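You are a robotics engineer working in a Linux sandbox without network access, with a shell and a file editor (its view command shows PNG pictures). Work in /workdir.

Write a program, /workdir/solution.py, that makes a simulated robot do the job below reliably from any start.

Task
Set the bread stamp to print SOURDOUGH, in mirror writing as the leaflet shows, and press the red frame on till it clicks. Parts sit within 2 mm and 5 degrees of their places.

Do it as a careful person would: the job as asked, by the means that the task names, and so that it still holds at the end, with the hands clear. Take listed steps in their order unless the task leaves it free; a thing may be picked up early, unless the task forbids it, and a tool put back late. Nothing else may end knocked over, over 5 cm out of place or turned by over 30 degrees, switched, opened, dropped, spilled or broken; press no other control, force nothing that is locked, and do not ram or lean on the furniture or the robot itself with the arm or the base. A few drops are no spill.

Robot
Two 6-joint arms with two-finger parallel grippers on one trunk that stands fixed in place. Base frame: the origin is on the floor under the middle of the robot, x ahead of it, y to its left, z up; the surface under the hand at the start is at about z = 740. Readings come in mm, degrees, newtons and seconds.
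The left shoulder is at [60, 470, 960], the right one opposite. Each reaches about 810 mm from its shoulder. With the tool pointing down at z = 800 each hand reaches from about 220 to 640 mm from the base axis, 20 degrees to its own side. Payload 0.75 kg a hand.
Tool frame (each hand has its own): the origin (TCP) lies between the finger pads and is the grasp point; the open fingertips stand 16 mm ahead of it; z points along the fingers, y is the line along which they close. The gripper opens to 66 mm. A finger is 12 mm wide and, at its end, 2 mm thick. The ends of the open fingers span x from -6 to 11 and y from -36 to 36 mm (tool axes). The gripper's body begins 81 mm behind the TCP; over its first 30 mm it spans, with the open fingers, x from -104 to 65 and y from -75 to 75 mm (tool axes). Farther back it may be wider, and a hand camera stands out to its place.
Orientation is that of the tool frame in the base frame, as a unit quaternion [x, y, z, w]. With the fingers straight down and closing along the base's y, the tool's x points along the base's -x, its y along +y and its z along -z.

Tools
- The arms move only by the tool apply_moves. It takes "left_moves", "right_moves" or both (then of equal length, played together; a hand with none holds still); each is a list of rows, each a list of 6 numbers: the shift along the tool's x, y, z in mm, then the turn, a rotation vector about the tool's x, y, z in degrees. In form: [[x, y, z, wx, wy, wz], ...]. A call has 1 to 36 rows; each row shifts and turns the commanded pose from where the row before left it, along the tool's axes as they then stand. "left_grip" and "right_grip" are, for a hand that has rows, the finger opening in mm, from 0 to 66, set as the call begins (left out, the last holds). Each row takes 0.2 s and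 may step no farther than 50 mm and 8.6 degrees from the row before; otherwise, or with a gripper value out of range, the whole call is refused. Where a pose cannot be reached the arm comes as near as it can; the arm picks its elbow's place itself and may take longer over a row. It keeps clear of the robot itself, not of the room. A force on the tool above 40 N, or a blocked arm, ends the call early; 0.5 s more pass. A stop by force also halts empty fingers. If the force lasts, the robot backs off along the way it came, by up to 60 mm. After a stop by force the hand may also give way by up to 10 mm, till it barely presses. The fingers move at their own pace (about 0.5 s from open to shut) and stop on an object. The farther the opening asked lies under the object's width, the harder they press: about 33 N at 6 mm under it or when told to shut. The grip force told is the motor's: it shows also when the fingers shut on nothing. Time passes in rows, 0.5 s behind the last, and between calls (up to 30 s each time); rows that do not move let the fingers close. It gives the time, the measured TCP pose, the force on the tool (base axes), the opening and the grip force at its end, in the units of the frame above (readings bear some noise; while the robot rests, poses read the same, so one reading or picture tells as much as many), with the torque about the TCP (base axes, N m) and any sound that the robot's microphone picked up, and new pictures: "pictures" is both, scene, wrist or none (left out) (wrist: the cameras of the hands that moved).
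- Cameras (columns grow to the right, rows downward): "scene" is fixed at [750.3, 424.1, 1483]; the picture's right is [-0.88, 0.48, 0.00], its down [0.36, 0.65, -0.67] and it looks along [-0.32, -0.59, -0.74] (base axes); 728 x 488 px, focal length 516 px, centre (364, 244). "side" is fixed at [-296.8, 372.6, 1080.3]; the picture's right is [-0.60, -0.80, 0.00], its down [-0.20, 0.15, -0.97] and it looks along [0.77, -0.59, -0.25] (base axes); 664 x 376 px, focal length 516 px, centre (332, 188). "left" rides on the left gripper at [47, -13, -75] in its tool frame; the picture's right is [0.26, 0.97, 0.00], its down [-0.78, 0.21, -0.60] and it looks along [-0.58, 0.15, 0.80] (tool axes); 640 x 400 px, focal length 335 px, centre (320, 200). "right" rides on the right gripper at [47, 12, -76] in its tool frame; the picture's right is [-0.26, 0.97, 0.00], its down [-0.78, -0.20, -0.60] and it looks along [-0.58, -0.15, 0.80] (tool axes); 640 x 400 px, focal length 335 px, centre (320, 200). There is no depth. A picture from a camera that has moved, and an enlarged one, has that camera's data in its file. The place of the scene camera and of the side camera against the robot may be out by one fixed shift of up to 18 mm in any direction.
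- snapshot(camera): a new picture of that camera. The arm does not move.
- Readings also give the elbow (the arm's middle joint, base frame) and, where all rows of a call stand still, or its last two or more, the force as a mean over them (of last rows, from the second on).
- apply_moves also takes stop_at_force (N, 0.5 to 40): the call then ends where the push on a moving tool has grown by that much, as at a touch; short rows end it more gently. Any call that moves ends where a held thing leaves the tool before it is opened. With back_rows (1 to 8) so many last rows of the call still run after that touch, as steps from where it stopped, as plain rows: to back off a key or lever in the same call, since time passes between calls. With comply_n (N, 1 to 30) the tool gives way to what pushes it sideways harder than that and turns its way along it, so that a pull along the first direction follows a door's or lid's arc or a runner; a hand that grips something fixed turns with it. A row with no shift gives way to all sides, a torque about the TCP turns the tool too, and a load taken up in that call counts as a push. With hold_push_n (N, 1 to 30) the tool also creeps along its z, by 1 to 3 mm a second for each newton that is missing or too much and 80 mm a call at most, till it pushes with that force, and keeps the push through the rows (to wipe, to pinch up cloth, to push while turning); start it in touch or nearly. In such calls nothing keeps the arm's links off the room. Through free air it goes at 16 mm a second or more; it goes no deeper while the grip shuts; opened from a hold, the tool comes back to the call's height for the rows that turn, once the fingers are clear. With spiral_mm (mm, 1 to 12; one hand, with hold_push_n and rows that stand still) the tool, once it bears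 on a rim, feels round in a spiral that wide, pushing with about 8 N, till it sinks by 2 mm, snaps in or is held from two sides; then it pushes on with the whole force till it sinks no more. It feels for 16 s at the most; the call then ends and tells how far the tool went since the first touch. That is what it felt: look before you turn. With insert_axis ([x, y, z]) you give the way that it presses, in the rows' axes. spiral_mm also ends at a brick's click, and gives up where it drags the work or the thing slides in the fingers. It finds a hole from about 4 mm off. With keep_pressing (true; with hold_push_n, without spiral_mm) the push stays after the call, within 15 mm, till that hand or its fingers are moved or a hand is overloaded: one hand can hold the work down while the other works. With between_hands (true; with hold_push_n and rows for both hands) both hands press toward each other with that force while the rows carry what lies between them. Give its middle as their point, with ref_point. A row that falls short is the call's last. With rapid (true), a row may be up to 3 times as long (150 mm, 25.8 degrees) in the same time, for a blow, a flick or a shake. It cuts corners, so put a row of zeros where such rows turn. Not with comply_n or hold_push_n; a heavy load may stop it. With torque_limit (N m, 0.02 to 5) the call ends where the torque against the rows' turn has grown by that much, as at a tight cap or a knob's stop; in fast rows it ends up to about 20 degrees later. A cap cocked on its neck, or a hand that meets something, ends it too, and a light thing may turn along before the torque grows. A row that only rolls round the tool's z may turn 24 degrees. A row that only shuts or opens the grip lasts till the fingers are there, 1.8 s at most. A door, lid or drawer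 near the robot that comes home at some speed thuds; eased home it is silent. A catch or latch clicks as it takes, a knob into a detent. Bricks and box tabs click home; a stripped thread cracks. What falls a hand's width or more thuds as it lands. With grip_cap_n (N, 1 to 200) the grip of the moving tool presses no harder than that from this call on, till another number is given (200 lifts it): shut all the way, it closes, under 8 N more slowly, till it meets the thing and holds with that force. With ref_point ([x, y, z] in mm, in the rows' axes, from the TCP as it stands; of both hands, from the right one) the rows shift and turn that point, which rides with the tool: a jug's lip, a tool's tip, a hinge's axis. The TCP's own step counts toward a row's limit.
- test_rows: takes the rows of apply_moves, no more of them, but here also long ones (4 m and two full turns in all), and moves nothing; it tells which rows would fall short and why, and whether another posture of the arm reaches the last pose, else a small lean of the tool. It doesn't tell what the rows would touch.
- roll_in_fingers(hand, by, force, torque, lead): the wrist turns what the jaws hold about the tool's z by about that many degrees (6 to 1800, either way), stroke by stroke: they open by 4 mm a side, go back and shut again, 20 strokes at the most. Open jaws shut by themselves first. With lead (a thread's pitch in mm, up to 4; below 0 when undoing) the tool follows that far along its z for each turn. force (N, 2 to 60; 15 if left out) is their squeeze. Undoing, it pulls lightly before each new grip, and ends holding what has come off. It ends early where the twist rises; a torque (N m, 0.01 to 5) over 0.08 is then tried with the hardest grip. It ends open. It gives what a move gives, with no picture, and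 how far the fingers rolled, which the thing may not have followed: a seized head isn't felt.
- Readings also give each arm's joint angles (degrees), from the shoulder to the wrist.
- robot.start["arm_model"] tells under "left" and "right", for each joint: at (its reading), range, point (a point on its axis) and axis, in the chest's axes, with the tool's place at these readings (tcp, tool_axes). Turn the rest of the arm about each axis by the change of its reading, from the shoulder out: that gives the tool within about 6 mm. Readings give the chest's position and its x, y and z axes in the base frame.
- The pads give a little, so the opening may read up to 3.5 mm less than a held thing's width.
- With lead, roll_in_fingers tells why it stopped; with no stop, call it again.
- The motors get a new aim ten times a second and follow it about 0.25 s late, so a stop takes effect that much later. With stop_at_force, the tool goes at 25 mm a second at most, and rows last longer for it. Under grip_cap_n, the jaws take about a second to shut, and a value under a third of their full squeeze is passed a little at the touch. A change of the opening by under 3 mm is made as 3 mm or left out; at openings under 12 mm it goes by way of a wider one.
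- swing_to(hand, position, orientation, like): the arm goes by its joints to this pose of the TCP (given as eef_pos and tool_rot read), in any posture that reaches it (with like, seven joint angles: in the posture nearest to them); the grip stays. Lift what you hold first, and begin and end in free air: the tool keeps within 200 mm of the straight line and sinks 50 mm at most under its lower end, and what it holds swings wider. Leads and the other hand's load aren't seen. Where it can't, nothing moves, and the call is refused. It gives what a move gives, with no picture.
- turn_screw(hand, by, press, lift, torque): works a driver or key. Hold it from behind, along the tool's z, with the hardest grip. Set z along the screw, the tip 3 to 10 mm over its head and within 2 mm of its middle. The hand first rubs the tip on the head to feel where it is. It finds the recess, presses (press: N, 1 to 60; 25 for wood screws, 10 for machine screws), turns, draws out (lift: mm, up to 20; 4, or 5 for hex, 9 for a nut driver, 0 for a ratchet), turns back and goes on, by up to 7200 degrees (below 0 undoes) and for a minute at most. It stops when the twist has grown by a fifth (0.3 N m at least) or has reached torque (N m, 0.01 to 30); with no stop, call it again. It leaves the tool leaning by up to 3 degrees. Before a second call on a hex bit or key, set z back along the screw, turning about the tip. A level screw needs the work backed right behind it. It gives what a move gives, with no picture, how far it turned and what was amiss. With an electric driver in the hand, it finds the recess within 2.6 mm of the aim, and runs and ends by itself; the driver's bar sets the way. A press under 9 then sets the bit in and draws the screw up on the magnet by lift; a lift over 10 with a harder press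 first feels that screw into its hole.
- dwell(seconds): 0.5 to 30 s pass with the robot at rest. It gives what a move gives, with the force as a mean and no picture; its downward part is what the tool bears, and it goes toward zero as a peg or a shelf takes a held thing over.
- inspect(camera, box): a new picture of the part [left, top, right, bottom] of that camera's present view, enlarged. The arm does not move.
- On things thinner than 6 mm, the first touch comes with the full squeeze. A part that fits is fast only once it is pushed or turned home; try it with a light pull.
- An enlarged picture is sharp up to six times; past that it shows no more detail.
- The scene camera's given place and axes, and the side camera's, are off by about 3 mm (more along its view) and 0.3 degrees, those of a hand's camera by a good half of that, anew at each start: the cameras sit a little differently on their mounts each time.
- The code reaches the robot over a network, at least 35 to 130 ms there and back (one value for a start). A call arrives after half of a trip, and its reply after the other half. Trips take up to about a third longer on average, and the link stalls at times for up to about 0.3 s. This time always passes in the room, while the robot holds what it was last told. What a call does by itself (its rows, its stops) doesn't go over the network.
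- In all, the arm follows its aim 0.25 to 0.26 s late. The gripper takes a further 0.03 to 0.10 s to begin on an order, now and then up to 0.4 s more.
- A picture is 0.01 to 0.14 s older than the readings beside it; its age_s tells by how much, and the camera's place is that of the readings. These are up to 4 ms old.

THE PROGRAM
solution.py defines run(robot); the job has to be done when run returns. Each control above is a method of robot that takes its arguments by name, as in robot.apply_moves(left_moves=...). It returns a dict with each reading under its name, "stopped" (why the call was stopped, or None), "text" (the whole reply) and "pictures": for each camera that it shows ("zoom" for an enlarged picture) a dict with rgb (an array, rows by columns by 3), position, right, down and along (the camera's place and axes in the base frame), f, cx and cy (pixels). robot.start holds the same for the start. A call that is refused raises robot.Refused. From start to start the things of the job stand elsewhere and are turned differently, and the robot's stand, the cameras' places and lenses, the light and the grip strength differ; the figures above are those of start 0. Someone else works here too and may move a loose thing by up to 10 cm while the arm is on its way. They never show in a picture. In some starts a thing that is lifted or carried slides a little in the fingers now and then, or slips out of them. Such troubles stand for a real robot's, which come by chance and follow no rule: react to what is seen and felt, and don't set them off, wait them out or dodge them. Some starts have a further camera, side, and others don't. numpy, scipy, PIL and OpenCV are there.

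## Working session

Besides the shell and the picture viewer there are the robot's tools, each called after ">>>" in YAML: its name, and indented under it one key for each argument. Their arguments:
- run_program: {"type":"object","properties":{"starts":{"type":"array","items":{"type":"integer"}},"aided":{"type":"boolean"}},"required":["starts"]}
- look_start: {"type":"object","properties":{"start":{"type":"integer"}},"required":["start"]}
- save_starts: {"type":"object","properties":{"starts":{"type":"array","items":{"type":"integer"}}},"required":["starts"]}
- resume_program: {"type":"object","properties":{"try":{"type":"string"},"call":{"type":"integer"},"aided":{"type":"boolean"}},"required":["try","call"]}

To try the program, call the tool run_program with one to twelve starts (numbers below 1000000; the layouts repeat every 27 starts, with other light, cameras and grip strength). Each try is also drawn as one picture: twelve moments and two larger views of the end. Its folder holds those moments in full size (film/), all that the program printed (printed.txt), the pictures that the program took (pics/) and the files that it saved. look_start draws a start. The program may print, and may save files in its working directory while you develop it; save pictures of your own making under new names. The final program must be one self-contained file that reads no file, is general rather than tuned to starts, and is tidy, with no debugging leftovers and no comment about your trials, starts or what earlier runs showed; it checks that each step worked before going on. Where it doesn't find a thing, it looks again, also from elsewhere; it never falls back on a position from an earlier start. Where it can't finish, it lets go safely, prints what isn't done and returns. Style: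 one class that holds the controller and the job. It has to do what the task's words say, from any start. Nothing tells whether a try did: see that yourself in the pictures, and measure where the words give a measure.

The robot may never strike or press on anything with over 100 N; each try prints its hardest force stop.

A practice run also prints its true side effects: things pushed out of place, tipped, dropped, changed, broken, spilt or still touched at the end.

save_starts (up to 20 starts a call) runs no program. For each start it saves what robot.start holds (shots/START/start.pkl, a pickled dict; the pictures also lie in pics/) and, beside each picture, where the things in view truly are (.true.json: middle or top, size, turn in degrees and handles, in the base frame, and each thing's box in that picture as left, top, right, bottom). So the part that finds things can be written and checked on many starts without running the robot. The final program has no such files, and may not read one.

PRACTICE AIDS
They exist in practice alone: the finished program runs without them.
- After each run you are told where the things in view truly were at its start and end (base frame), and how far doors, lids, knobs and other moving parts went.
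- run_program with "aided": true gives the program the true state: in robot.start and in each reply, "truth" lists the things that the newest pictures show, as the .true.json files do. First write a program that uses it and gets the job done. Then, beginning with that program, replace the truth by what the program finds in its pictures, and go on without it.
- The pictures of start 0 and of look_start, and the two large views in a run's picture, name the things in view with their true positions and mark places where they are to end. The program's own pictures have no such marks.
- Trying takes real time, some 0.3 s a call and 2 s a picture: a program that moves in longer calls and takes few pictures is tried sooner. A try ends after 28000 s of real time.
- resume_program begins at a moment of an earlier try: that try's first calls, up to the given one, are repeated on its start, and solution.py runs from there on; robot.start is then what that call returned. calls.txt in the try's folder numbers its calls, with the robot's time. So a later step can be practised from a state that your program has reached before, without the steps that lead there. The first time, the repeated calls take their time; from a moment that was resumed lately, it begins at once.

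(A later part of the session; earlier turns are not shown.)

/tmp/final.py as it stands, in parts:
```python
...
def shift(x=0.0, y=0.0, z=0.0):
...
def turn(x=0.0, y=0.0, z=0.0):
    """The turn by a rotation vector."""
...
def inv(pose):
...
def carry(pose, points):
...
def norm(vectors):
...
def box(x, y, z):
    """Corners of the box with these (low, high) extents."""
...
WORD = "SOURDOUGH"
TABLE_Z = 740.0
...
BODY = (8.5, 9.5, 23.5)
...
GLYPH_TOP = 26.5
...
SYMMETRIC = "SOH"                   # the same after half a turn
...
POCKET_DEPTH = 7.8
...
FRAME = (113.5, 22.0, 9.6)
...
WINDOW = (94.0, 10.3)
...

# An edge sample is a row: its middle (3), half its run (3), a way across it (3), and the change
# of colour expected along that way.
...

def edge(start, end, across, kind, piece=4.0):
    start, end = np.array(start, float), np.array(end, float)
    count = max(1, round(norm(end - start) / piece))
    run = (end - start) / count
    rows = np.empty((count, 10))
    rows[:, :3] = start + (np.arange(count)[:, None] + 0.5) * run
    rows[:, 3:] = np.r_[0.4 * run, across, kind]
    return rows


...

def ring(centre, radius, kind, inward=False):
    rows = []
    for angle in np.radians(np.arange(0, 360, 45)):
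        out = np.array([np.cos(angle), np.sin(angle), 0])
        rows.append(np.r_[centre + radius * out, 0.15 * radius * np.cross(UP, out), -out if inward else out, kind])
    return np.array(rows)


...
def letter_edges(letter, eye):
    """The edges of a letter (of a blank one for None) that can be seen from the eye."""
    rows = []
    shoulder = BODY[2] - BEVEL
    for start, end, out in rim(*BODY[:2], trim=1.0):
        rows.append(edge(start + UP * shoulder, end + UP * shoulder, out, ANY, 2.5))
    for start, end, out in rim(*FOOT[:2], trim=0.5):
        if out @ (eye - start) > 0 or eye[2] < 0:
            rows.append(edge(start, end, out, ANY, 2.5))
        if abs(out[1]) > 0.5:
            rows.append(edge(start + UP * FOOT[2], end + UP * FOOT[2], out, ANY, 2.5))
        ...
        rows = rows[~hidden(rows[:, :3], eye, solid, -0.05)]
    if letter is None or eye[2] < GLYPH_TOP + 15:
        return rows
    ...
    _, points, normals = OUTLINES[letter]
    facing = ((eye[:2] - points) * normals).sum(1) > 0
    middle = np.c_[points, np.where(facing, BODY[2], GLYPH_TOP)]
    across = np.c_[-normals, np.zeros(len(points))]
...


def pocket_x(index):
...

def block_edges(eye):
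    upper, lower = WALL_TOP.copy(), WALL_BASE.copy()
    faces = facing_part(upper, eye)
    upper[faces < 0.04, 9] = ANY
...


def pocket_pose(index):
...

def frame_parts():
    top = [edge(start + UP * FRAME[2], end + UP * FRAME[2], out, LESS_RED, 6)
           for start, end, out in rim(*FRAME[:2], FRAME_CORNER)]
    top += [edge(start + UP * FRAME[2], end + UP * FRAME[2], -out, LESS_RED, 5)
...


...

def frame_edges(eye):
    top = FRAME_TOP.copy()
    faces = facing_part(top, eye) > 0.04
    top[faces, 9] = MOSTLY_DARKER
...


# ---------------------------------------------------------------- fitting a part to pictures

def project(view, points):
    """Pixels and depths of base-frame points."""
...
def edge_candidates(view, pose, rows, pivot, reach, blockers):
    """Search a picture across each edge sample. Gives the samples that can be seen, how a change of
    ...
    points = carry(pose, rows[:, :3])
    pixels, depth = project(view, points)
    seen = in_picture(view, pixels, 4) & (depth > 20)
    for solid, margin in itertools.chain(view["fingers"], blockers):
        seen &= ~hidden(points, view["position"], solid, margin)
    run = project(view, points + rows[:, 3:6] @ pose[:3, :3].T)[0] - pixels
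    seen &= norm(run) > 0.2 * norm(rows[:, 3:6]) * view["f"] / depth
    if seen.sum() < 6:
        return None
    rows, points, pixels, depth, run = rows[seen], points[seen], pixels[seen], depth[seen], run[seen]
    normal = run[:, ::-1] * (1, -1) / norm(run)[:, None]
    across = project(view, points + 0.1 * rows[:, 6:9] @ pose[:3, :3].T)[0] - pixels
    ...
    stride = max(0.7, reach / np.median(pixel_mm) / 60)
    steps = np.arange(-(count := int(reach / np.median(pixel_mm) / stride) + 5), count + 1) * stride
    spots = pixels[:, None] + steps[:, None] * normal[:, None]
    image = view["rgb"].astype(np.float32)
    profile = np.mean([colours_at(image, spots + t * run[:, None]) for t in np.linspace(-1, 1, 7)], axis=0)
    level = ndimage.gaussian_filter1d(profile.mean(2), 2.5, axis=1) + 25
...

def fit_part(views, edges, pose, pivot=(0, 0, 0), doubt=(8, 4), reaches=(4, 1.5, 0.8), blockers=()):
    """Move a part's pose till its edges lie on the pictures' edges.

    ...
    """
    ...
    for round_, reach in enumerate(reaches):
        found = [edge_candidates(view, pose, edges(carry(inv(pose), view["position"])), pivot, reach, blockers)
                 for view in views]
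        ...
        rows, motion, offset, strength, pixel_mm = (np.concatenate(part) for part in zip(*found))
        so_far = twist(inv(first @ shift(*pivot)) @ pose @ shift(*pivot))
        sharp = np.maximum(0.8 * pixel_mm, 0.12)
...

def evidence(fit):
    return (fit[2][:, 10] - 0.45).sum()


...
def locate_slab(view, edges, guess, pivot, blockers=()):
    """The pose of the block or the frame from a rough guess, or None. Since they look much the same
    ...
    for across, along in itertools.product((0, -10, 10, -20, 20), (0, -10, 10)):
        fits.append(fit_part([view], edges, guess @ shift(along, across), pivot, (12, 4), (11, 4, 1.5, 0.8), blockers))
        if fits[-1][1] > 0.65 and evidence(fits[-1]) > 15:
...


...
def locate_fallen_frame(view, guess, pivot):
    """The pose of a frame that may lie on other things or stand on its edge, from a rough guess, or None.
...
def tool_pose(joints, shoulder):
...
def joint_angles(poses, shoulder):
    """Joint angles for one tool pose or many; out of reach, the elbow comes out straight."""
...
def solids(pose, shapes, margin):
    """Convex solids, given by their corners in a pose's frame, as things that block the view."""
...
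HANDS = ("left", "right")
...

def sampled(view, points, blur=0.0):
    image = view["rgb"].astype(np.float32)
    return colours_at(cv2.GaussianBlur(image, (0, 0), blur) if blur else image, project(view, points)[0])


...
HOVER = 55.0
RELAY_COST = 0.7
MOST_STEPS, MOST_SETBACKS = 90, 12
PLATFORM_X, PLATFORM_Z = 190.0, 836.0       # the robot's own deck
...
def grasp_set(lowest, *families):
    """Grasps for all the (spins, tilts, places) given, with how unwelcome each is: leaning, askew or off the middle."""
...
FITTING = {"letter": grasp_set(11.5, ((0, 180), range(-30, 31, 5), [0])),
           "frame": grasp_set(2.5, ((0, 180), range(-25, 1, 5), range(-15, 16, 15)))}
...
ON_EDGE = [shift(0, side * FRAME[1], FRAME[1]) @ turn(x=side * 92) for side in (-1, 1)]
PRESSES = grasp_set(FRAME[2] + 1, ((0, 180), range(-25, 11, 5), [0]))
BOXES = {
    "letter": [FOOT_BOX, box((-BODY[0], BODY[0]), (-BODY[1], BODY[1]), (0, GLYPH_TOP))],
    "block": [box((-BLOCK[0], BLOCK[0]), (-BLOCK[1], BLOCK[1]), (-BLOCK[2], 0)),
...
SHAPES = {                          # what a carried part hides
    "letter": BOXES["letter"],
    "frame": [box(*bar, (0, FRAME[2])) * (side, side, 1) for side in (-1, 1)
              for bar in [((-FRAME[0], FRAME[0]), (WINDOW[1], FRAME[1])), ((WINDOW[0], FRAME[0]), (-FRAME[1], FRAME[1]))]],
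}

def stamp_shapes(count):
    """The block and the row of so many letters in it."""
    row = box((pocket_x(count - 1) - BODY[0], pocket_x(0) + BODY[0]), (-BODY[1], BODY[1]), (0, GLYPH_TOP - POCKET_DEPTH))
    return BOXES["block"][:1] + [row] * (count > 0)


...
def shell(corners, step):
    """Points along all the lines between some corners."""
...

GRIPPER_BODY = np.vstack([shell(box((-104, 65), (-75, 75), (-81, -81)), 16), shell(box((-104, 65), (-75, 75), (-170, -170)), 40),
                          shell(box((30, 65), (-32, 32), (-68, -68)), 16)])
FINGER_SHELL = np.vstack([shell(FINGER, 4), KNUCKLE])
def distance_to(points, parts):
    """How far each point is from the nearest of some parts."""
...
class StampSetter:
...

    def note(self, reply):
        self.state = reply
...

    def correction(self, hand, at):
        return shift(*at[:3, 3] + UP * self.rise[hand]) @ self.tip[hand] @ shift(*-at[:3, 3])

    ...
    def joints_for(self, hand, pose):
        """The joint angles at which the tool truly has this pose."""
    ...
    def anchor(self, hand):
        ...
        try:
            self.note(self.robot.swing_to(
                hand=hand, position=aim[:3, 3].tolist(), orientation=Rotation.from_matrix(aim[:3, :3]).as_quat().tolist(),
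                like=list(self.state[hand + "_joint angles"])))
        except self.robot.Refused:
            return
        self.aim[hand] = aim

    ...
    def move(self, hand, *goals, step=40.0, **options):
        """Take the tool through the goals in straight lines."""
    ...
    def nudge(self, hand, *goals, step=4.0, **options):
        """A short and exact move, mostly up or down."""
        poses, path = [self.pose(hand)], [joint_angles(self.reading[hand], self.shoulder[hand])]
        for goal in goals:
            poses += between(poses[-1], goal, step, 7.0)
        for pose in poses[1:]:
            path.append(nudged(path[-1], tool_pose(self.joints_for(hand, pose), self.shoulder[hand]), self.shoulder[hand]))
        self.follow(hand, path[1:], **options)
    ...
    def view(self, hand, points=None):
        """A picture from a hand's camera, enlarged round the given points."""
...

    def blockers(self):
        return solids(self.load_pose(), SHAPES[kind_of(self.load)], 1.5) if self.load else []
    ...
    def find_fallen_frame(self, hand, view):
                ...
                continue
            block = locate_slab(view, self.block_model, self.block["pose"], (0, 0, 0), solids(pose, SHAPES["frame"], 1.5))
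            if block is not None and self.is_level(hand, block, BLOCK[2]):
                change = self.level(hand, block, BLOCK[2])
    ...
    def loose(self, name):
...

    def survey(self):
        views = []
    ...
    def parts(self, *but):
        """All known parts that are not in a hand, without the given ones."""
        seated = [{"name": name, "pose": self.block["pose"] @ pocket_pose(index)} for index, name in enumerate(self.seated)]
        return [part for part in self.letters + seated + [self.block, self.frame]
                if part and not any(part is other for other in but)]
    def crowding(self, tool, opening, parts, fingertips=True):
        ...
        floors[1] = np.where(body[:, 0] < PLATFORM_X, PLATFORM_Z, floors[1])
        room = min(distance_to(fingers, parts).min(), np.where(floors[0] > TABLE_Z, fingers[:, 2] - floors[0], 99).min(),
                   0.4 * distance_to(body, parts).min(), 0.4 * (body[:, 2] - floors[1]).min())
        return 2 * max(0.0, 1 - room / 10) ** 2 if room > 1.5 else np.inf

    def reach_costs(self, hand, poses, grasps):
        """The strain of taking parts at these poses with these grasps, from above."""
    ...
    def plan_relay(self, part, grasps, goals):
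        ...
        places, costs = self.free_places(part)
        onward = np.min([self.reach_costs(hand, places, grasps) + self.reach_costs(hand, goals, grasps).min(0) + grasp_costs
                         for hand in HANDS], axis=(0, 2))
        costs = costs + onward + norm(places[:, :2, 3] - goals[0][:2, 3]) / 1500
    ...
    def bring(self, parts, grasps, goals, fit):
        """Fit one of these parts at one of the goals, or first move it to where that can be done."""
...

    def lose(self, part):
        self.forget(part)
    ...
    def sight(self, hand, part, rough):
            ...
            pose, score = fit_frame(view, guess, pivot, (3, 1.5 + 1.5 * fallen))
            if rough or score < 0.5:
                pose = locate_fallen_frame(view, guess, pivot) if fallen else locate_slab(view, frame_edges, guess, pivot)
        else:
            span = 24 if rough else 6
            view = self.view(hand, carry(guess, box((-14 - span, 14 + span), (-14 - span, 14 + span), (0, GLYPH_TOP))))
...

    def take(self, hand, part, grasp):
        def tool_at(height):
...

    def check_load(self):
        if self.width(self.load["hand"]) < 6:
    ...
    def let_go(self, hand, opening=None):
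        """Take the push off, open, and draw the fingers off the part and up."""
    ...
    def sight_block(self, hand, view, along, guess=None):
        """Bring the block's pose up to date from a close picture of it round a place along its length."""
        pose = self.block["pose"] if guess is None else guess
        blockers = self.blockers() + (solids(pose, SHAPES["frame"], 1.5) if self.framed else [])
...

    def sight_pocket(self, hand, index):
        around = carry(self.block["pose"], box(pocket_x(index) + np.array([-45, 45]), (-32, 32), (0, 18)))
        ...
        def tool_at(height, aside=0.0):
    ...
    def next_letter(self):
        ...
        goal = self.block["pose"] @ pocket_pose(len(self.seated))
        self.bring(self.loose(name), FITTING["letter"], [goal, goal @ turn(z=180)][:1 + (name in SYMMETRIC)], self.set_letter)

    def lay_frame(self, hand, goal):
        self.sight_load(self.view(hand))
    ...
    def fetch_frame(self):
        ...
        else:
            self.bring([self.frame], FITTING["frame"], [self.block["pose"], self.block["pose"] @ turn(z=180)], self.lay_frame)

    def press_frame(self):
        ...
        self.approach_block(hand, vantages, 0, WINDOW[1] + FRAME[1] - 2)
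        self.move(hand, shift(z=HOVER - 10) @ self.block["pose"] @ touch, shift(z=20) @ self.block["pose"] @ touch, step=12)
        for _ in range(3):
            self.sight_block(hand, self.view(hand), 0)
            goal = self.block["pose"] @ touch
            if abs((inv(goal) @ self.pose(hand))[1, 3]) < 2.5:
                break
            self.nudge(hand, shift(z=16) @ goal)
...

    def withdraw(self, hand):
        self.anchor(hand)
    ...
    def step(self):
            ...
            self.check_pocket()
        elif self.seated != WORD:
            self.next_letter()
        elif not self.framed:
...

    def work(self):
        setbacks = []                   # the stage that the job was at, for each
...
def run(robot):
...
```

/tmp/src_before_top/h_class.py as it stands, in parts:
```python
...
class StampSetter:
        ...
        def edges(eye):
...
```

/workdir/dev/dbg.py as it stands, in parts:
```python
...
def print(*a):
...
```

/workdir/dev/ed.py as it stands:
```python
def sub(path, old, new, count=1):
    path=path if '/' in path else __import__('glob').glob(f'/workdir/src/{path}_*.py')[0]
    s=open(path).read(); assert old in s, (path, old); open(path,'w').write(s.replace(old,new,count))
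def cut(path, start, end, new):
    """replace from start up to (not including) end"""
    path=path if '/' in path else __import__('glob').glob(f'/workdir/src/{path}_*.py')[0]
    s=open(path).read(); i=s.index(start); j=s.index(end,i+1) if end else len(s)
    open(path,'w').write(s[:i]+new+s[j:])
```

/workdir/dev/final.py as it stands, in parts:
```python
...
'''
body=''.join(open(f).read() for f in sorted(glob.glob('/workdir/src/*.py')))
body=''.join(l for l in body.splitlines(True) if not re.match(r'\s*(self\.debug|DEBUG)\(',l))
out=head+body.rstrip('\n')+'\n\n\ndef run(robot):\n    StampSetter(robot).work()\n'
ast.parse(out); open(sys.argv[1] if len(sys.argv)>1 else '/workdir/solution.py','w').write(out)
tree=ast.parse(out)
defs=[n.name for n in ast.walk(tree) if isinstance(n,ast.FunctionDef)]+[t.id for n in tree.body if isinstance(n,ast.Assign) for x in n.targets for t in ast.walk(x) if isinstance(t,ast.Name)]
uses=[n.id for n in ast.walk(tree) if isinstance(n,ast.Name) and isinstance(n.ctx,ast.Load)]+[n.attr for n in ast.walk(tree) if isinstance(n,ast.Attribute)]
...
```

```bash
cd /workdir; cat > /tmp/p.py <<'EOF'
exec(open('/workdir/dev/ed.py').read())
# names that hid functions
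sub('c','''# An edge sample is a row: its middle (3), half its run (3), a way across it (3), and the change''','''# An edge sample is a row: its middle (3), half its length (3), a way across it (3), and the change''')
sub('c','''    run = (end - start) / count
    rows = np.empty((count, 10))
    rows[:, :3] = start + (np.arange(count)[:, None] + 0.5) * run
    rows[:, 3:] = np.r_[0.4 * run, across, kind]''','''    stretch = (end - start) / count
    rows = np.empty((count, 10))
    rows[:, :3] = start + (np.arange(count)[:, None] + 0.5) * stretch
    rows[:, 3:] = np.r_[0.4 * stretch, across, kind]''')
sub('c','''def edge(start, end, across, kind, piece=4.0):
''','''def edge(start, end, across, kind, piece=4.0):
    """Samples along a straight edge."""
''')
sub('c','''def ring(centre, radius, kind, inward=False):
''','''def ring(centre, radius, kind, inward=False):
    """Samples round a level circle."""
''')
sub('c','''    facing = ((eye[:2] - points) * normals).sum(1) > 0
    middle = np.c_[points, np.where(facing, BODY[2], GLYPH_TOP)]''','''    near_side = ((eye[:2] - points) * normals).sum(1) > 0
    middle = np.c_[points, np.where(near_side, BODY[2], GLYPH_TOP)]''')
sub('c','''    """The edges of a letter (of a blank one for None) that can be seen from the eye."""''','''    """The edges of a letter that can be seen from the eye."""''')
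sub('c','if letter is None or eye[2] < GLYPH_TOP + 15:','if eye[2] < GLYPH_TOP + 15:')
sub('c','''def block_edges(eye):
''','''def block_edges(eye):
    """The edges of the empty block that can be seen from the eye."""
''')
sub('c','''def frame_parts():
''','''def frame_parts():
    """The edges of the frame's top face, and those of its two holes."""
''')
sub('c','''def frame_edges(eye):
''','''def frame_edges(eye):
    """The edges of the frame that can be seen from the eye."""
''')
sub('d','''    run = project(view, points + rows[:, 3:6] @ pose[:3, :3].T)[0] - pixels
    seen &= norm(run) >''','''    line = project(view, points + rows[:, 3:6] @ pose[:3, :3].T)[0] - pixels
    seen &= norm(line) >''')
sub('d','''depth, run = rows[seen], points[seen], pixels[seen], depth[seen], run[seen]
    normal = run[:, ::-1] * (1, -1) / norm(run)[:, None]''','''depth, line = rows[seen], points[seen], pixels[seen], depth[seen], line[seen]
    normal = line[:, ::-1] * (1, -1) / norm(line)[:, None]''')
sub('d','t * run[:, None]','t * line[:, None]')
sub('d','''    steps = np.arange(-(count := int(reach / np.median(pixel_mm) / stride) + 5), count + 1) * stride
''','''    count = int(reach / np.median(pixel_mm) / stride) + 5
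    steps = np.arange(-count, count + 1) * stride
''')
# fits are always made to one picture
sub('d','''def fit_part(views, edges, pose, pivot=(0, 0, 0), doubt=(8, 4), reaches=(4, 1.5, 0.8), blockers=()):
    """Move a part's pose till its edges lie on the pictures' edges.''','''def fit_part(view, edges, pose, pivot, doubt, reaches, blockers=()):
    """Move a part's pose till its edges lie on a picture's edges.''')
cut('d','''        found = [edge_candidates(''','''        so_far =''','''        found = edge_candidates(view, pose, edges(carry(inv(pose), view["position"])), pivot, reach, blockers)
        if found is None:
            return first, 0.0, np.zeros((0, 11))
        rows, motion, offset, strength, pixel_mm = found
''')
import glob
for f in glob.glob('/workdir/src/*.py'):
    s=open(f).read(); open(f,'w').write(s.replace('fit_part([view],','fit_part(view,'))
sub('d','fitting a part to pictures','fitting a part to a picture')
sub('d','''def evidence(fit):
''','''def evidence(fit):
    """How much speaks for a fit: edges that were found count for it, those that were not against it."""
''')
sub('f','''    pixels, depth = project(view, points)
    sight =''','''    pixels = project(view, points)[0]
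    sight =''')
sub('f','''def sampled(view, points, blur=0.0):
''','''def sampled(view, points, blur=0.0):
    """The colours that a picture shows at base-frame points."""
''')
# long lines
sub('g','''    "frame": [box(*bar, (0, FRAME[2])) * (side, side, 1) for side in (-1, 1)
              for bar in [((-FRAME[0], FRAME[0]), (WINDOW[1], FRAME[1])), ((WINDOW[0], FRAME[0]), (-FRAME[1], FRAME[1]))]],''','''    "frame": [box(*bar, (0, FRAME[2])) * (side, side, 1) for side in (-1, 1)
              for bar in [((-FRAME[0], FRAME[0]), (WINDOW[1], FRAME[1])),
                          ((WINDOW[0], FRAME[0]), (-FRAME[1], FRAME[1]))]],''')
sub('g','''    row = box((pocket_x(count - 1) - BODY[0], pocket_x(0) + BODY[0]), (-BODY[1], BODY[1]), (0, GLYPH_TOP - POCKET_DEPTH))
''','''    ends = pocket_x(count - 1) - BODY[0], pocket_x(0) + BODY[0]
    row = box(ends, (-BODY[1], BODY[1]), (0, GLYPH_TOP - POCKET_DEPTH))
''')
sub('g','''(-81, -81)), 16), shell(box''','''(-81, -81)), 16),
                          shell(box''')
sub('g','''RELAY_COST = 0.7
''','''RELAY_COST = 0.7                    # what it costs to set a part down on the way and take it anew
''')
sub('g','''BOXES = {
''','''BOXES = {                           # the room that a part takes up
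''')
sub('g','''PRESSES = grasp_set(''','''# The frame is pressed with the open fingertips on its two rails.
PRESSES = grasp_set(''')
cut('h','''        try:
            self.note(self.robot.swing_to(''','''        except self.robot.Refused:
            return''','''        orientation = Rotation.from_matrix(aim[:3, :3]).as_quat()
        try:
            self.note(self.robot.swing_to(hand=hand, position=aim[:3, 3].tolist(), orientation=orientation.tolist(),
                                          like=list(self.state[hand + "_joint angles"])))
''')
sub('h','''        poses, path = [self.pose(hand)], [joint_angles(self.reading[hand], self.shoulder[hand])]
''','''        shoulder = self.shoulder[hand]
        poses, path = [self.pose(hand)], [joint_angles(self.reading[hand], shoulder)]
''')
sub('h','''tool_pose(self.joints_for(hand, pose), self.shoulder[hand]), self.shoulder[hand]))''','''tool_pose(self.joints_for(hand, pose), shoulder), shoulder))''')
sub('h','''            block = locate_slab(view, self.block_model, self.block["pose"], (0, 0, 0), solids(pose, SHAPES["frame"], 1.5))
''','''            blockers = solids(pose, SHAPES["frame"], 1.5)
            block = locate_slab(view, self.block_model, self.block["pose"], (0, 0, 0), blockers)
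''')
sub('h','''self.block["pose"] @ pocket_pose(index)} for index, name in enumerate(self.seated)]''','''self.block["pose"] @ pocket_pose(index)}
                  for index, name in enumerate(self.seated)]''')
sub('h','''        room = min(distance_to(fingers, parts).min(), np.where(floors[0] > TABLE_Z, fingers[:, 2] - floors[0], 99).min(),
                   0.4 * distance_to(body, parts).min(), 0.4 * (body[:, 2] - floors[1]).min())''','''        room = min(distance_to(fingers, parts).min(),
                   np.where(floors[0] > TABLE_Z, fingers[:, 2] - floors[0], np.inf).min(),
                   0.4 * distance_to(body, parts).min(),
                   0.4 * (body[:, 2] - floors[1]).min())''')
sub('h','''self.reach_costs(hand, goals, grasps).min(0) + grasp_costs
                         for hand in HANDS], axis=(0, 2))''','''self.reach_costs(hand, goals, grasps).min(0)
                         + grasp_costs for hand in HANDS], axis=(0, 2))''')
sub('h','''            if rough or score < 0.5:
                pose = locate_fallen_frame(view, guess, pivot) if fallen else locate_slab(view, frame_edges, guess, pivot)
''','''            if rough or score < 0.5:
                pose = (locate_fallen_frame(view, guess, pivot) if fallen
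                        else locate_slab(view, frame_edges, guess, pivot))
''')
sub('h','''        self.bring(self.loose(name), FITTING["letter"], [goal, goal @ turn(z=180)][:1 + (name in SYMMETRIC)], self.set_letter)
''','''        goals = [goal, goal @ turn(z=180)] if name in SYMMETRIC else [goal]
        self.bring(self.loose(name), FITTING["letter"], goals, self.set_letter)
''')
sub('h','''            self.bring([self.frame], FITTING["frame"], [self.block["pose"], self.block["pose"] @ turn(z=180)], self.lay_frame)
''','''            goals = [self.block["pose"], self.block["pose"] @ turn(z=180)]
            self.bring([self.frame], FITTING["frame"], goals, self.lay_frame)
''')
sub('h','''        self.move(hand, shift(z=HOVER - 10) @ self.block["pose"] @ touch, shift(z=20) @ self.block["pose"] @ touch, step=12)
''','''        goal = self.block["pose"] @ touch
        self.move(hand, shift(z=HOVER - 10) @ goal, shift(z=20) @ goal, step=12)
''')
cut('h','''    def work(self):''','''        if self.seated != WORD:
            print(''','''    def attempt(self, action, *arguments):
        """Tells whether an action went through."""
        try:
            action(*arguments)
        except Exception as trouble:
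            print("Setback:", trouble)
            return False
        return True

    def work(self):
        setbacks = []                   # the stage that the job was at, for each
        for _ in range(MOST_STEPS):
            stage = self.seated, self.framed, self.clicked
            if (self.framed and self.clicked and not self.unchecked) or setbacks.count(stage) > MOST_SETBACKS:
                break
            if not self.attempt(self.step):
                setbacks.append(stage)
        self.finish()

    def finish(self):
        """Put down whatever is still held, take the hands away and tell how the job stands."""
        for _ in range(3):
            if self.load:
                self.attempt(self.put_aside)
        for hand in HANDS:
            if not self.attempt(self.park, hand):
                self.attempt(self.park, hand)
''')
# docstrings of the job's steps
for name,doc in [
 ('note(self, reply)','Take in the readings and the sounds of a reply.'),
 ('correction(self, hand, at)','What takes a pose of a hand from how it is read to how it truly is.'),
 ('blockers(self)','What the carried part hides.'),
 ('survey(self)','Find all the parts, and map what else is on the table.'),
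 ('lose(self, part)','Have a part searched for.'),
 ('take(self, hand, part, grasp)','Come down on a part by sight, grip it and lift it.'),
 ('check_load(self)','Make sure that the carried part has not slipped out.'),
 ('sight_pocket(self, hand, index)','Look closely at the block round one of its pockets.'),
 ('lay_frame(self, hand, goal)','Lay the carried frame round the letters, if it is the right way up.'),
 ('withdraw(self, hand)','Take a hand straight up.'),
 ]:
    sub('h',f'    def {name}:\n',f'    def {name}:\n        """{doc}"""\n')
sub('h','''        """Bring the block's pose up to date from a close picture of it round a place along its length."""''','''        """Bring the block's pose up to date from a close picture of it round a place along its length.
        The letters that show well in their pockets are no longer in doubt."""''')
EOF
python3 /tmp/p.py; python3 dev/final.py /tmp/final.py; sed -n '/^class StampSetter/,/def play/p' /tmp/final.py | head -40; sed -n '/def insert/,$p' /tmp/final.py
```

```text
unused ['run', '__init__']
1735 lines
class StampSetter:
    """A step that does not work raises RuntimeError; the job then goes on from what can be seen."""

    def __init__(self, robot):
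        self.robot = robot
        self.clicked = False
        self.note(robot.start)
        chest = shift(*self.state["chest position"])
        self.shoulder = {hand: carry(chest, robot.start["arm_model"][hand]["point"][1]) for hand in HANDS}
        self.aim = {hand: self.reading[hand] for hand in HANDS}
        self.busy = set(HANDS)          # hands that are over the work
        # What the pictures have shown of each hand's true lean and height against its readings.
        self.tip = {hand: np.eye(4) for hand in HANDS}
        self.rise = {hand: 0.0 for hand in HANDS}
        self.camera = {hand: moved_view(inv(self.reading[hand]), robot.start["pictures"][hand]) for hand in HANDS}
        self.letters = []               # the loose ones
        self.spares = []                # the letters that the word does not need, as they first stood
        self.unchecked = []             # those of them that a falling part may have hit
        self.block = self.frame = None
        self.seated = ""                # the letters in the block
        self.doubted = set()            # the pockets of those that have yet to be seen sitting well
        self.framed = False             # whether the frame lies round them
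        self.upside_down = False        # whether the frame has been seen to be
        self.load = None                # the part in a hand
        self.missing = None             # a part that was not where it should be
        self.failures = []              # hands and grasps that have not worked for the part in question
        self.keep_out = np.full(MAP_SHAPE, TABLE_Z)

    # ------------------------------------------------------------ where the hands are

    def note(self, reply):
        """Take in the readings and the sounds of a reply."""
        self.state = reply
        self.clicked |= re.search("heard:.*(snap|click)", reply.get("text", "")) is not None
        self.reading = {hand: shift(*reply[hand + "_eef_pos"]) for hand in HANDS}
        for hand, pose in self.reading.items():
            pose[:3, :3] = Rotation.from_quat(reply[hand + "_tool_rot"]).as_matrix()

    def correction(self, hand, at):
        """What takes a pose of a hand from how it is read to how it truly is."""
    def insert(self, hand, goal):
        """Lower the carried part to its seat on the block, looking and correcting on the way."""
        seat = inv(self.block["pose"]) @ goal
        is_frame = self.load["name"] == "frame"
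        entry = BODY[2] - POCKET_DEPTH if is_frame else POCKET_DEPTH
        half_x, half_y = WINDOW if is_frame else FOOT[:2]
        corners = box((-half_x, half_x), (-half_y, half_y), (0,))
        away = 0.0 if is_frame else -1.0        # from the letter before, which a touch on its top would tip

        def tool_at(height, aside=0.0):
            return self.block["pose"] @ shift(aside, 0, height) @ seat @ inv(self.load["grip"])

        def look():
            """How high the part's corners are over the seat, and how far the worst lies beside it."""
            self.check_load()
            around = np.vstack([carry(self.load_pose(), GLYPH_BOX * 1.4),
                                carry(self.block["pose"] @ seat, box((-35, 35), (-30, 30), (8, 8)))])
            view = self.view(hand, None if is_frame else around)
            if not self.sight_load(view):
                raise RuntimeError(f"the {self.load['name']} cannot be made out in the fingers")
            self.sight_block(hand, view, seat[0, 3])
            off = carry(inv(self.block["pose"] @ seat) @ self.load_pose(), corners) - corners
            return off[:, 2].mean(), np.abs(off[:, :2]).max()

        stretch = range(-90, 91, 15) if is_frame else seat[0, 3] + np.arange(-10, 51, 10)
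        landmarks = carry(self.block["pose"], box(stretch, range(-30, 31, 15), (0, 15)))
        self.approach_block(hand, self.vantages(hand, tool_at(entry + 55), landmarks), seat[0, 3])
        if not np.isfinite(strain(tool_at(0), self.shoulder[hand])):
            raise RuntimeError(f"the place of the {self.load['name']} is out of reach")
        while norm((tool_at(0) - self.pose(hand))[:2, 3]) > 55:
            self.move(hand, between(self.pose(hand), tool_at(entry + 45), 55)[0])
            look()
        self.move(hand, tool_at(entry + 43, 3 * away), tool_at(entry + 34, 3 * away), step=15)
        look()
        self.move(hand, tool_at(entry + 30, 2 * away), tool_at(entry + 10, away), step=6)
        pushes = rubs = 0
        for _ in range(16):
            height, miss = look()
            if height < 2.0 + 1.5 * is_frame:
                return
            if height > entry + 16 or pushes > 3:
                break
            if height < entry - 1.9:
                if pushes:
                    self.wiggle(hand, 4.0)
                self.nudge(hand, tool_at(-2), step=2.5)
                pushes += 1
            elif miss < 1.2 and height > entry + 0.5:
                self.nudge(hand, tool_at(entry - 4), step=2.5)
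                rubs = 0
            elif miss < 1.7 and height < entry + 0.5 and rubs < 2:
                if rubs:
                    self.nudge(hand, tool_at(entry - 6), step=2.5)
                self.wiggle(hand, 7.0)
                rubs += 1
            elif miss < 4.5:
                self.nudge(hand, tool_at(entry + 3))
            else:
                self.move(hand, tool_at(entry + 8), step=6)
        raise RuntimeError(f"the {self.load['name']} would not go into its place")

    def set_letter(self, hand, goal):
        index = len(self.seated)
        self.insert(hand, goal)
        self.let_go(hand)
        self.seated += WORD[index]
        self.doubted.add(index)
        self.sight_pocket(hand, index)

    def check_pocket(self):
        """Look from several sides at a letter in the block that is in doubt."""
        index = min(self.doubted)
        place = self.block["pose"] @ pocket_pose(index)
        hand, grasp = self.easiest(place, FITTING["letter"])
        landmarks = carry(place, box((-20, 0, 20), (-20, 0, 20), [GLYPH_TOP]))
        for vantage in self.vantages(hand, shift(z=HOVER) @ place @ grasp, landmarks, 66):
            self.approach_block(hand, [vantage], pocket_x(index), 66)
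            self.sight_pocket(hand, index)
            if index not in self.doubted:
                return
        self.seated, self.doubted = WORD[:index], set()
        raise RuntimeError(f"the {WORD[index]} does not sit in its pocket")

    def next_letter(self):
        name = WORD[len(self.seated)]
        while len(self.loose(name)) < WORD[len(self.seated):].count(name):
            self.seek(name)
        goal = self.block["pose"] @ pocket_pose(len(self.seated))
        goals = [goal, goal @ turn(z=180)] if name in SYMMETRIC else [goal]
        self.bring(self.loose(name), FITTING["letter"], goals, self.set_letter)

    def lay_frame(self, hand, goal):
        """Lay the carried frame round the letters, if it is the right way up."""
        self.sight_load(self.view(hand))
        end = carry(facing(self.load_pose(), self.pose(hand)), box((-FRAME[0] - 5, -65), (-27, 27), (0, FRAME[2])))
        self.upside_down = shows_underside(self.view(hand, end), self.load_pose())
        if self.upside_down:
            raise RuntimeError("the frame is upside down")
        self.clicked = False
        self.insert(hand, goal)
        self.let_go(hand)
        self.framed = True

    def turn_over(self, hand, place):
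        """Stand the frame on its edge, reach over it and draw it on over with the fingertips."""
        self.put_down(hand, place)
        self.lose(self.frame)
        self.upside_down = False
        above = self.pose(hand)
        beyond, lower = shift(*-56 * place[:2, 2]) @ above, shift(z=19 - HOVER)
        self.move(hand, beyond, lower @ beyond, lower @ above, above, step=10)

    def fetch_frame(self):
        if self.frame is None:
            self.seek("frame")
        if self.upside_down:
            places = [place @ stand for place in self.free_places(self.frame)[0] for stand in ON_EDGE]
            self.bring([self.frame], TURNING, places, self.turn_over)
        else:
            goals = [self.block["pose"], self.block["pose"] @ turn(z=180)]
            self.bring([self.frame], FITTING["frame"], goals, self.lay_frame)

    def press_frame(self):
        """Push the frame home with a fingertip on each of its rails."""
        hand, touch = self.easiest(self.block["pose"], PRESSES)
        vantages = [shift(z=HOVER + extra) @ self.block["pose"] @ touch for extra in (0, 50)]
        self.approach_block(hand, vantages, 0, WINDOW[1] + FRAME[1] - 2)
        goal = self.block["pose"] @ touch
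        self.move(hand, shift(z=HOVER - 10) @ goal, shift(z=20) @ goal, step=12)
        for _ in range(3):
            self.sight_block(hand, self.view(hand), 0)
            goal = self.block["pose"] @ touch
            if abs((inv(goal) @ self.pose(hand))[1, 3]) < 2.5:
                break
            self.nudge(hand, shift(z=16) @ goal)
        self.nudge(hand, shift(z=10) @ goal, shift(z=-4) @ goal)
        for force in (25, 30, 30):
            if not self.clicked:
                self.note(self.robot.apply_moves(**{hand + "_moves": [[0.0] * 6] * 6}, hold_push_n=force,
                                                 insert_axis=(-self.pose(hand)[2, :3]).tolist()))
        self.withdraw(hand)
        if not self.clicked:
            raise RuntimeError("the frame has not clicked")

    def put_back(self):
        """Look at a spare letter, and take it back to its place if it has been knocked away."""
        spare = self.unchecked.pop()
        name, place = spare["name"], spare["pose"]
        self.letters = [letter for letter in self.letters if letter["name"] != name]
        self.seek(name, place[:3, 3])
        off = twist(inv(place) @ self.loose(name)[0]["pose"])
        if (norm(off[:2]) > 30 or abs(off[5]) > 18) and distance_to(place[:3, 3], [self.block]) > 25:
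            self.unchecked.append(spare)
            self.bring(self.loose(name), MOVING["letter"], [place], self.put_down)

    # ------------------------------------------------------------ the job

    def withdraw(self, hand):
        """Take a hand straight up."""
        self.anchor(hand)
        self.move(hand, shift(z=np.clip(TRAVEL_Z - self.pose(hand)[2, 3], 0, HOVER)) @ self.pose(hand), step=12)

    def step(self):
        """Do the next thing that is to be done."""
        if self.block is None:
            self.survey()
        elif self.missing:
            part, self.missing = self.missing, None
            self.seek(part["name"], part["pose"][:3, 3])
        elif self.load:
            self.check_load()
            self.doubted = set(range(len(self.seated)))
            self.put_aside()
        elif self.doubted:
            self.check_pocket()
        elif self.seated != WORD:
            self.next_letter()
        elif not self.framed:
            self.fetch_frame()
        elif not self.clicked:
            self.press_frame()
        else:
            self.put_back()

    def attempt(self, action, *arguments):
        """Tells whether an action went through."""
        try:
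            action(*arguments)
        except Exception as trouble:
            print("Setback:", trouble)
            return False
        return True

    def work(self):
        setbacks = []                   # the stage that the job was at, for each
        for _ in range(MOST_STEPS):
            stage = self.seated, self.framed, self.clicked
            if (self.framed and self.clicked and not self.unchecked) or setbacks.count(stage) > MOST_SETBACKS:
                break
            if not self.attempt(self.step):
                setbacks.append(stage)
        self.finish()

    def finish(self):
        """Put down whatever is still held, take the hands away and tell how the job stands."""
        for _ in range(3):
            if self.load:
                self.attempt(self.put_aside)
        for hand in HANDS:
            if not self.attempt(self.park, hand):
                self.attempt(self.park, hand)
        if self.seated != WORD:
            print(f"Not done: the letters {WORD[len(self.seated):]} are not set, and the frame is not on.")
        elif not (self.framed and self.clicked):
            print("Not done: the letters are set, but the frame has not clicked home.")
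        else:
            print(f"Done: the stamp prints {WORD}, and the frame has clicked home.")


def run(robot):
    StampSetter(robot).work()
```

```bash
cd /workdir; cat > /tmp/p.py <<'EOF'
exec(open('/workdir/dev/ed.py').read())
sub('h','''        while norm((tool_at(0) - self.pose(hand))[:2, 3]) > 55:
''','''        for _ in range(8):
            if norm((tool_at(0) - self.pose(hand))[:2, 3]) < 55:
                break
''')
sub('h','''        self.let_go(hand)
        self.seated += WORD[index]
        self.doubted.add(index)
''','''        self.seated += WORD[index]
        self.doubted.add(index)
        self.let_go(hand)
''')
sub('h','''            if height < entry - 1.9:
''','''            if height < entry - 1.9:                                    # it has gone in
''')
sub('h','''            elif miss < 1.2 and height > entry + 0.5:
''','''            elif miss < 1.2 and height > entry + 0.5:                   # it is right over the opening
''')
sub('h','''            elif miss < 1.7 and height < entry + 0.5 and rubs < 2:
''','''            elif miss < 1.7 and height < entry + 0.5 and rubs < 2:      # it bears on the rim
''')
EOF
python3 /tmp/p.py; python3 dev/final.py; cp -r src dev/keep/src_042; cp solution.py dev/keep/final_042.py; grep -n -i "debug\|open(\|pickle\|start [0-9]\|trial" solution.py
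```

```text
unused ['run', '__init__']
1737 lines
588:    def miss(trial):
589:        pose = tool_pose(trial, shoulder)
```

>>> run_program:
  starts: [103,104,105,106,107,1008,2010,3012,4014,5016,6018,7020]

```text
start 103: the program ran to its end; ended at 602 s after 411 calls; force stops 0; side effects: none; picture: runs/042_start103/film.png
truly, at the start (base frame, mm): bread stamp block middle [495.0, -120.0, 758.0], turned -70.0 degrees; letter s block middle [573.0, 75.0, 753.0], turned -161.0 degrees; letter o block middle [400.0, -359.0, 753.0], turned 36.0 degrees; letter u block middle [377.0, -286.0, 753.0], turned 180.0 degrees; letter r block middle [380.0, -193.0, 753.0], turned 69.0 degrees; letter d block middle [608.0, 0.0, 753.0], turned 25.0 degrees; letter o block middle [420.0, 169.0, 753.0], turned -84.0 degrees; letter u block middle [330.0, -159.0, 753.0], turned 178.0 degrees; letter g block middle [308.0, -250.0, 753.0], turned 25.0 degrees; letter h block middle [356.0, -59.0, 753.0], turned -35.0 degrees; stamp frame middle [607.0, -268.0, 745.0], turned 88.0 degrees; letter y block middle [327.0, -105.0, 753.0], turned -85.0 degrees; thermometer middle [362.0, 255.0, 748.0], turned -82.0 degrees; letter e block middle [482.0, -285.0, 753.0], turned -98.0 degrees; green mailer right inner wall middle [402.0, 353.0, 741.0], turned to 0.0 degrees (shut 90.0, open 0.0); salt box middle [537.0, 330.0, 748.0], turned -98.0 degrees
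truly, at the end (base frame, mm): bread stamp block middle [498.0, -119.0, 758.0], turned -69.0 degrees; letter s block middle [528.0, -198.0, 774.0], turned 111.0 degrees; letter o block middle [520.0, -178.0, 774.0], turned 111.0 degrees; letter u block middle [483.0, -80.0, 774.0], turned -69.0 degrees; letter r block middle [505.0, -139.0, 774.0], turned -69.0 degrees; letter d block middle [498.0, -120.0, 774.0], turned -69.0 degrees; letter o block middle [490.0, -100.0, 774.0], turned 111.0 degrees; letter u block middle [513.0, -158.0, 774.0], turned -69.0 degrees; letter g block middle [475.0, -61.0, 774.0], turned -69.0 degrees; letter h block middle [468.0, -41.0, 774.0], turned -69.0 degrees; stamp frame middle [498.0, -119.0, 774.0], turned 111.0 degrees; green mailer right outer wall middle [402.0, 417.0, 741.0], turned to -0.0 degrees (shut 90.0, open 0.0); green mailer right wall top middle [402.0, 385.0, 741.0], turned to 0.0 degrees (shut 90.0, open 0.0); green mailer right inner wall middle [402.0, 353.0, 741.0], turned to 0.0 degrees (shut 90.0, open 0.0); thermometer middle [362.0, 255.0, 748.0], turned -82.0 degrees; green mailer right back ear middle [483.0, 426.0, 741.0], turned to 0.0 degrees (shut 90.0, open 0.0)
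truly, parts that move: green mailer right inner wall turns from 90 (shut) to 0 (open) degrees: 0 at the start, 0 to 0 on the way, 0 at the end; green mailer right outer wall turns from 90 (shut) to 0 (open) degrees: -0 at the start, -0 to -0 on the way, -0 at the end; green mailer right wall top turns from 90 (shut) to 0 (open) degrees: 0 at the start, 0 to 0 on the way, 0 at the end; green mailer right back ear turns from 90 (shut) to 0 (open) degrees: 0 at the start, 0 to 0 on the way, 0 at the end; green mailer right front ear turns from 90 (shut) to 0 (open) degrees: -0 at the start, -0 to -0 on the way, -0 at the end
Done: the stamp prints SOURDOUGH, and the frame has clicked home.

start 104: the program ran to its end; ended at 729 s after 473 calls; force stops 0; side effects: none; picture: runs/042_start104/film.png
truly, at the start (base frame, mm): bread stamp block middle [503.0, -160.0, 758.0], turned 74.0 degrees; letter s block middle [628.0, -54.0, 753.0], turned 106.0 degrees; letter o block middle [485.0, -333.0, 753.0], turned 63.0 degrees; letter u block middle [429.0, -388.0, 753.0], turned -31.0 degrees; letter r block middle [592.0, 66.0, 753.0], turned 156.0 degrees; letter d block middle [363.0, -298.0, 753.0], turned 165.0 degrees; letter o block middle [454.0, -9.0, 753.0], turned -137.0 degrees; letter u block middle [387.0, -208.0, 753.0], turned -17.0 degrees; letter g block middle [371.0, -75.0, 753.0], turned 67.0 degrees; letter h block middle [520.0, 64.0, 753.0], turned 153.0 degrees; stamp frame middle [609.0, -262.0, 745.0], turned -92.0 degrees; letter y block middle [377.0, -155.0, 753.0], turned -85.0 degrees; letter e block middle [532.0, -335.0, 753.0], turned -98.0 degrees; thermometer middle [412.0, 205.0, 748.0], turned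 -82.0 degrees; green mailer right inner wall middle [451.0, 304.0, 741.0], turned to 0.0 degrees (shut 90.0, open 0.0)
truly, at the end (base frame, mm): bread stamp block middle [503.0, -155.0, 758.0], turned 74.0 degrees; letter s block middle [480.0, -237.0, 774.0], turned -106.0 degrees; letter o block middle [486.0, -216.0, 774.0], turned -106.0 degrees; letter u block middle [515.0, -115.0, 774.0], turned -106.0 degrees; letter r block middle [498.0, -176.0, 774.0], turned -106.0 degrees; letter d block middle [503.0, -155.0, 774.0], turned -106.0 degrees; letter o block middle [509.0, -136.0, 774.0], turned -106.0 degrees; letter u block middle [492.0, -196.0, 774.0], turned -106.0 degrees; letter g block middle [521.0, -95.0, 774.0], turned -106.0 degrees; letter h block middle [526.0, -75.0, 774.0], turned 74.0 degrees; stamp frame middle [503.0, -155.0, 774.0], turned -106.0 degrees; green mailer right front ear middle [370.0, 377.0, 741.0], turned to -0.0 degrees (shut 90.0, open 0.0); green mailer front wall middle [369.0, 490.0, 741.0], turned to 0.0 degrees (shut 90.0, open 0.0); green mailer right outer wall middle [451.0, 368.0, 741.0], turned to -0.0 degrees (shut 90.0, open 0.0); green mailer middle [451.0, 490.0, 741.0], turned -90.0 degrees; green mailer right wall top middle [451.0, 335.0, 741.0], turned to 0.0 degrees (shut 90.0, open 0.0)
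truly, parts that move: green mailer right inner wall turns from 90 (shut) to 0 (open) degrees: 0 at the start, 0 to 0 on the way, 0 at the end; green mailer right front ear turns from 90 (shut) to 0 (open) degrees: -0 at the start, -0 to -0 on the way, -0 at the end; green mailer front wall turns from 90 (shut) to 0 (open) degrees: 0 at the start, 0 to 0 on the way, 0 at the end; green mailer right outer wall turns from 90 (shut) to 0 (open) degrees: -0 at the start, -0 to -0 on the way, -0 at the end; green mailer right wall top turns from 90 (shut) to 0 (open) degrees: 0 at the start, 0 to 0 on the way, 0 at the end
Setback: the frame would not go into its place
Done: the stamp prints SOURDOUGH, and the frame has clicked home.

start 105: the program ran to its end; ended at 589 s after 376 calls; force stops 0; side effects: none; picture: runs/042_start105/film.png
truly, at the start (base frame, mm): bread stamp block middle [417.0, -170.0, 758.0], turned -89.0 degrees; letter s block middle [323.0, -27.0, 753.0], turned -55.0 degrees; letter o block middle [325.0, 21.0, 753.0], turned 122.0 degrees; letter u block middle [524.0, -290.0, 753.0], turned -153.0 degrees; letter r block middle [398.0, 109.0, 753.0], turned -51.0 degrees; letter d block middle [262.0, -271.0, 753.0], turned 113.0 degrees; letter o block middle [268.0, 136.0, 753.0], turned 88.0 degrees; letter u block middle [342.0, -96.0, 753.0], turned -179.0 degrees; letter g block middle [473.0, -201.0, 753.0], turned 168.0 degrees; letter h block middle [310.0, 98.0, 753.0], turned 117.0 degrees; stamp frame middle [509.0, -18.0, 745.0], turned 91.0 degrees; thermometer middle [312.0, 205.0, 748.0], turned -82.0 degrees; letter y block middle [277.0, -155.0, 753.0], turned -85.0 degrees; letter e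 block middle [432.0, -335.0, 753.0], turned -98.0 degrees; green mailer right inner wall middle [352.0, 303.0, 741.0], turned to 0.0 degrees (shut 90.0, open 0.0); green mailer right wall top middle [352.0, 335.0, 741.0], turned to 0.0 degrees (shut 90.0, open 0.0)
truly, at the end (base frame, mm): bread stamp block middle [418.0, -166.0, 758.0], turned -89.0 degrees; letter s block middle [420.0, -250.0, 774.0], turned 91.0 degrees; letter o block middle [419.0, -229.0, 774.0], turned -89.0 degrees; letter u block middle [417.0, -124.0, 774.0], turned -89.0 degrees; letter r block middle [418.0, -187.0, 774.0], turned -89.0 degrees; letter d block middle [418.0, -166.0, 774.0], turned -89.0 degrees; letter o block middle [418.0, -145.0, 774.0], turned -89.0 degrees; letter u block middle [419.0, -208.0, 774.0], turned -89.0 degrees; letter g block middle [417.0, -103.0, 774.0], turned -89.0 degrees; letter h block middle [417.0, -82.0, 774.0], turned 91.0 degrees; stamp frame middle [418.0, -166.0, 774.0], turned 91.0 degrees; green mailer right outer wall middle [352.0, 367.0, 741.0], turned to -0.0 degrees (shut 90.0, open 0.0); green mailer middle [352.0, 490.0, 741.0], turned -90.0 degrees; green mailer right front ear middle [270.0, 376.0, 741.0], turned to -0.0 degrees (shut 90.0, open 0.0); green mailer front wall middle [269.0, 490.0, 741.0], turned to 0.0 degrees (shut 90.0, open 0.0); green mailer right wall top middle [352.0, 335.0, 741.0], turned to 0.0 degrees (shut 90.0, open 0.0)
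truly, parts that move: green mailer right inner wall turns from 90 (shut) to 0 (open) degrees: 0 at the start, 0 to 0 on the way, 0 at the end; green mailer right wall top turns from 90 (shut) to 0 (open) degrees: 0 at the start, 0 to 0 on the way, 0 at the end; green mailer right outer wall turns from 90 (shut) to 0 (open) degrees: -0 at the start, -0 to -0 on the way, -0 at the end; green mailer right front ear turns from 90 (shut) to 0 (open) degrees: -0 at the start, -0 to -0 on the way, -0 at the end; green mailer front wall turns from 90 (shut) to 0 (open) degrees: 0 at the start, 0 to 0 on the way, 0 at the end; green mailer right back ear turns from 90 (shut) to 0 (open) degrees: 0 at the start, 0 to 0 on the way, 0 at the end
Done: the stamp prints SOURDOUGH, and the frame has clicked home.

start 106: the program ran to its end; ended at 558 s after 378 calls; force stops 0; side effects: none; picture: runs/042_start106/film.png
truly, at the start (base frame, mm): bread stamp block middle [411.0, -114.0, 758.0], turned -96.0 degrees; letter s block middle [274.0, -216.0, 753.0], turned -142.0 degrees; letter o block middle [278.0, 89.0, 753.0], turned 144.0 degrees; letter u block middle [267.0, -330.0, 753.0], turned 87.0 degrees; letter r block middle [309.0, -263.0, 753.0], turned -78.0 degrees; letter d block middle [558.0, -290.0, 753.0], turned 24.0 degrees; letter o block middle [325.0, -124.0, 753.0], turned 136.0 degrees; letter u block middle [404.0, 72.0, 753.0], turned 99.0 degrees; letter g block middle [314.0, -14.0, 753.0], turned -88.0 degrees; letter h block middle [278.0, 27.0, 753.0], turned 23.0 degrees; stamp frame middle [533.0, -4.0, 745.0], turned -85.0 degrees; letter e block middle [432.0, -335.0, 753.0], turned -98.0 degrees; thermometer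 middle [312.0, 205.0, 748.0], turned -82.0 degrees; letter y block middle [277.0, -155.0, 753.0], turned -85.0 degrees; green mailer right inner wall middle [352.0, 303.0, 741.0], turned to 0.0 degrees (shut 90.0, open 0.0); salt box middle [487.0, 280.0, 748.0], turned -98.0 degrees
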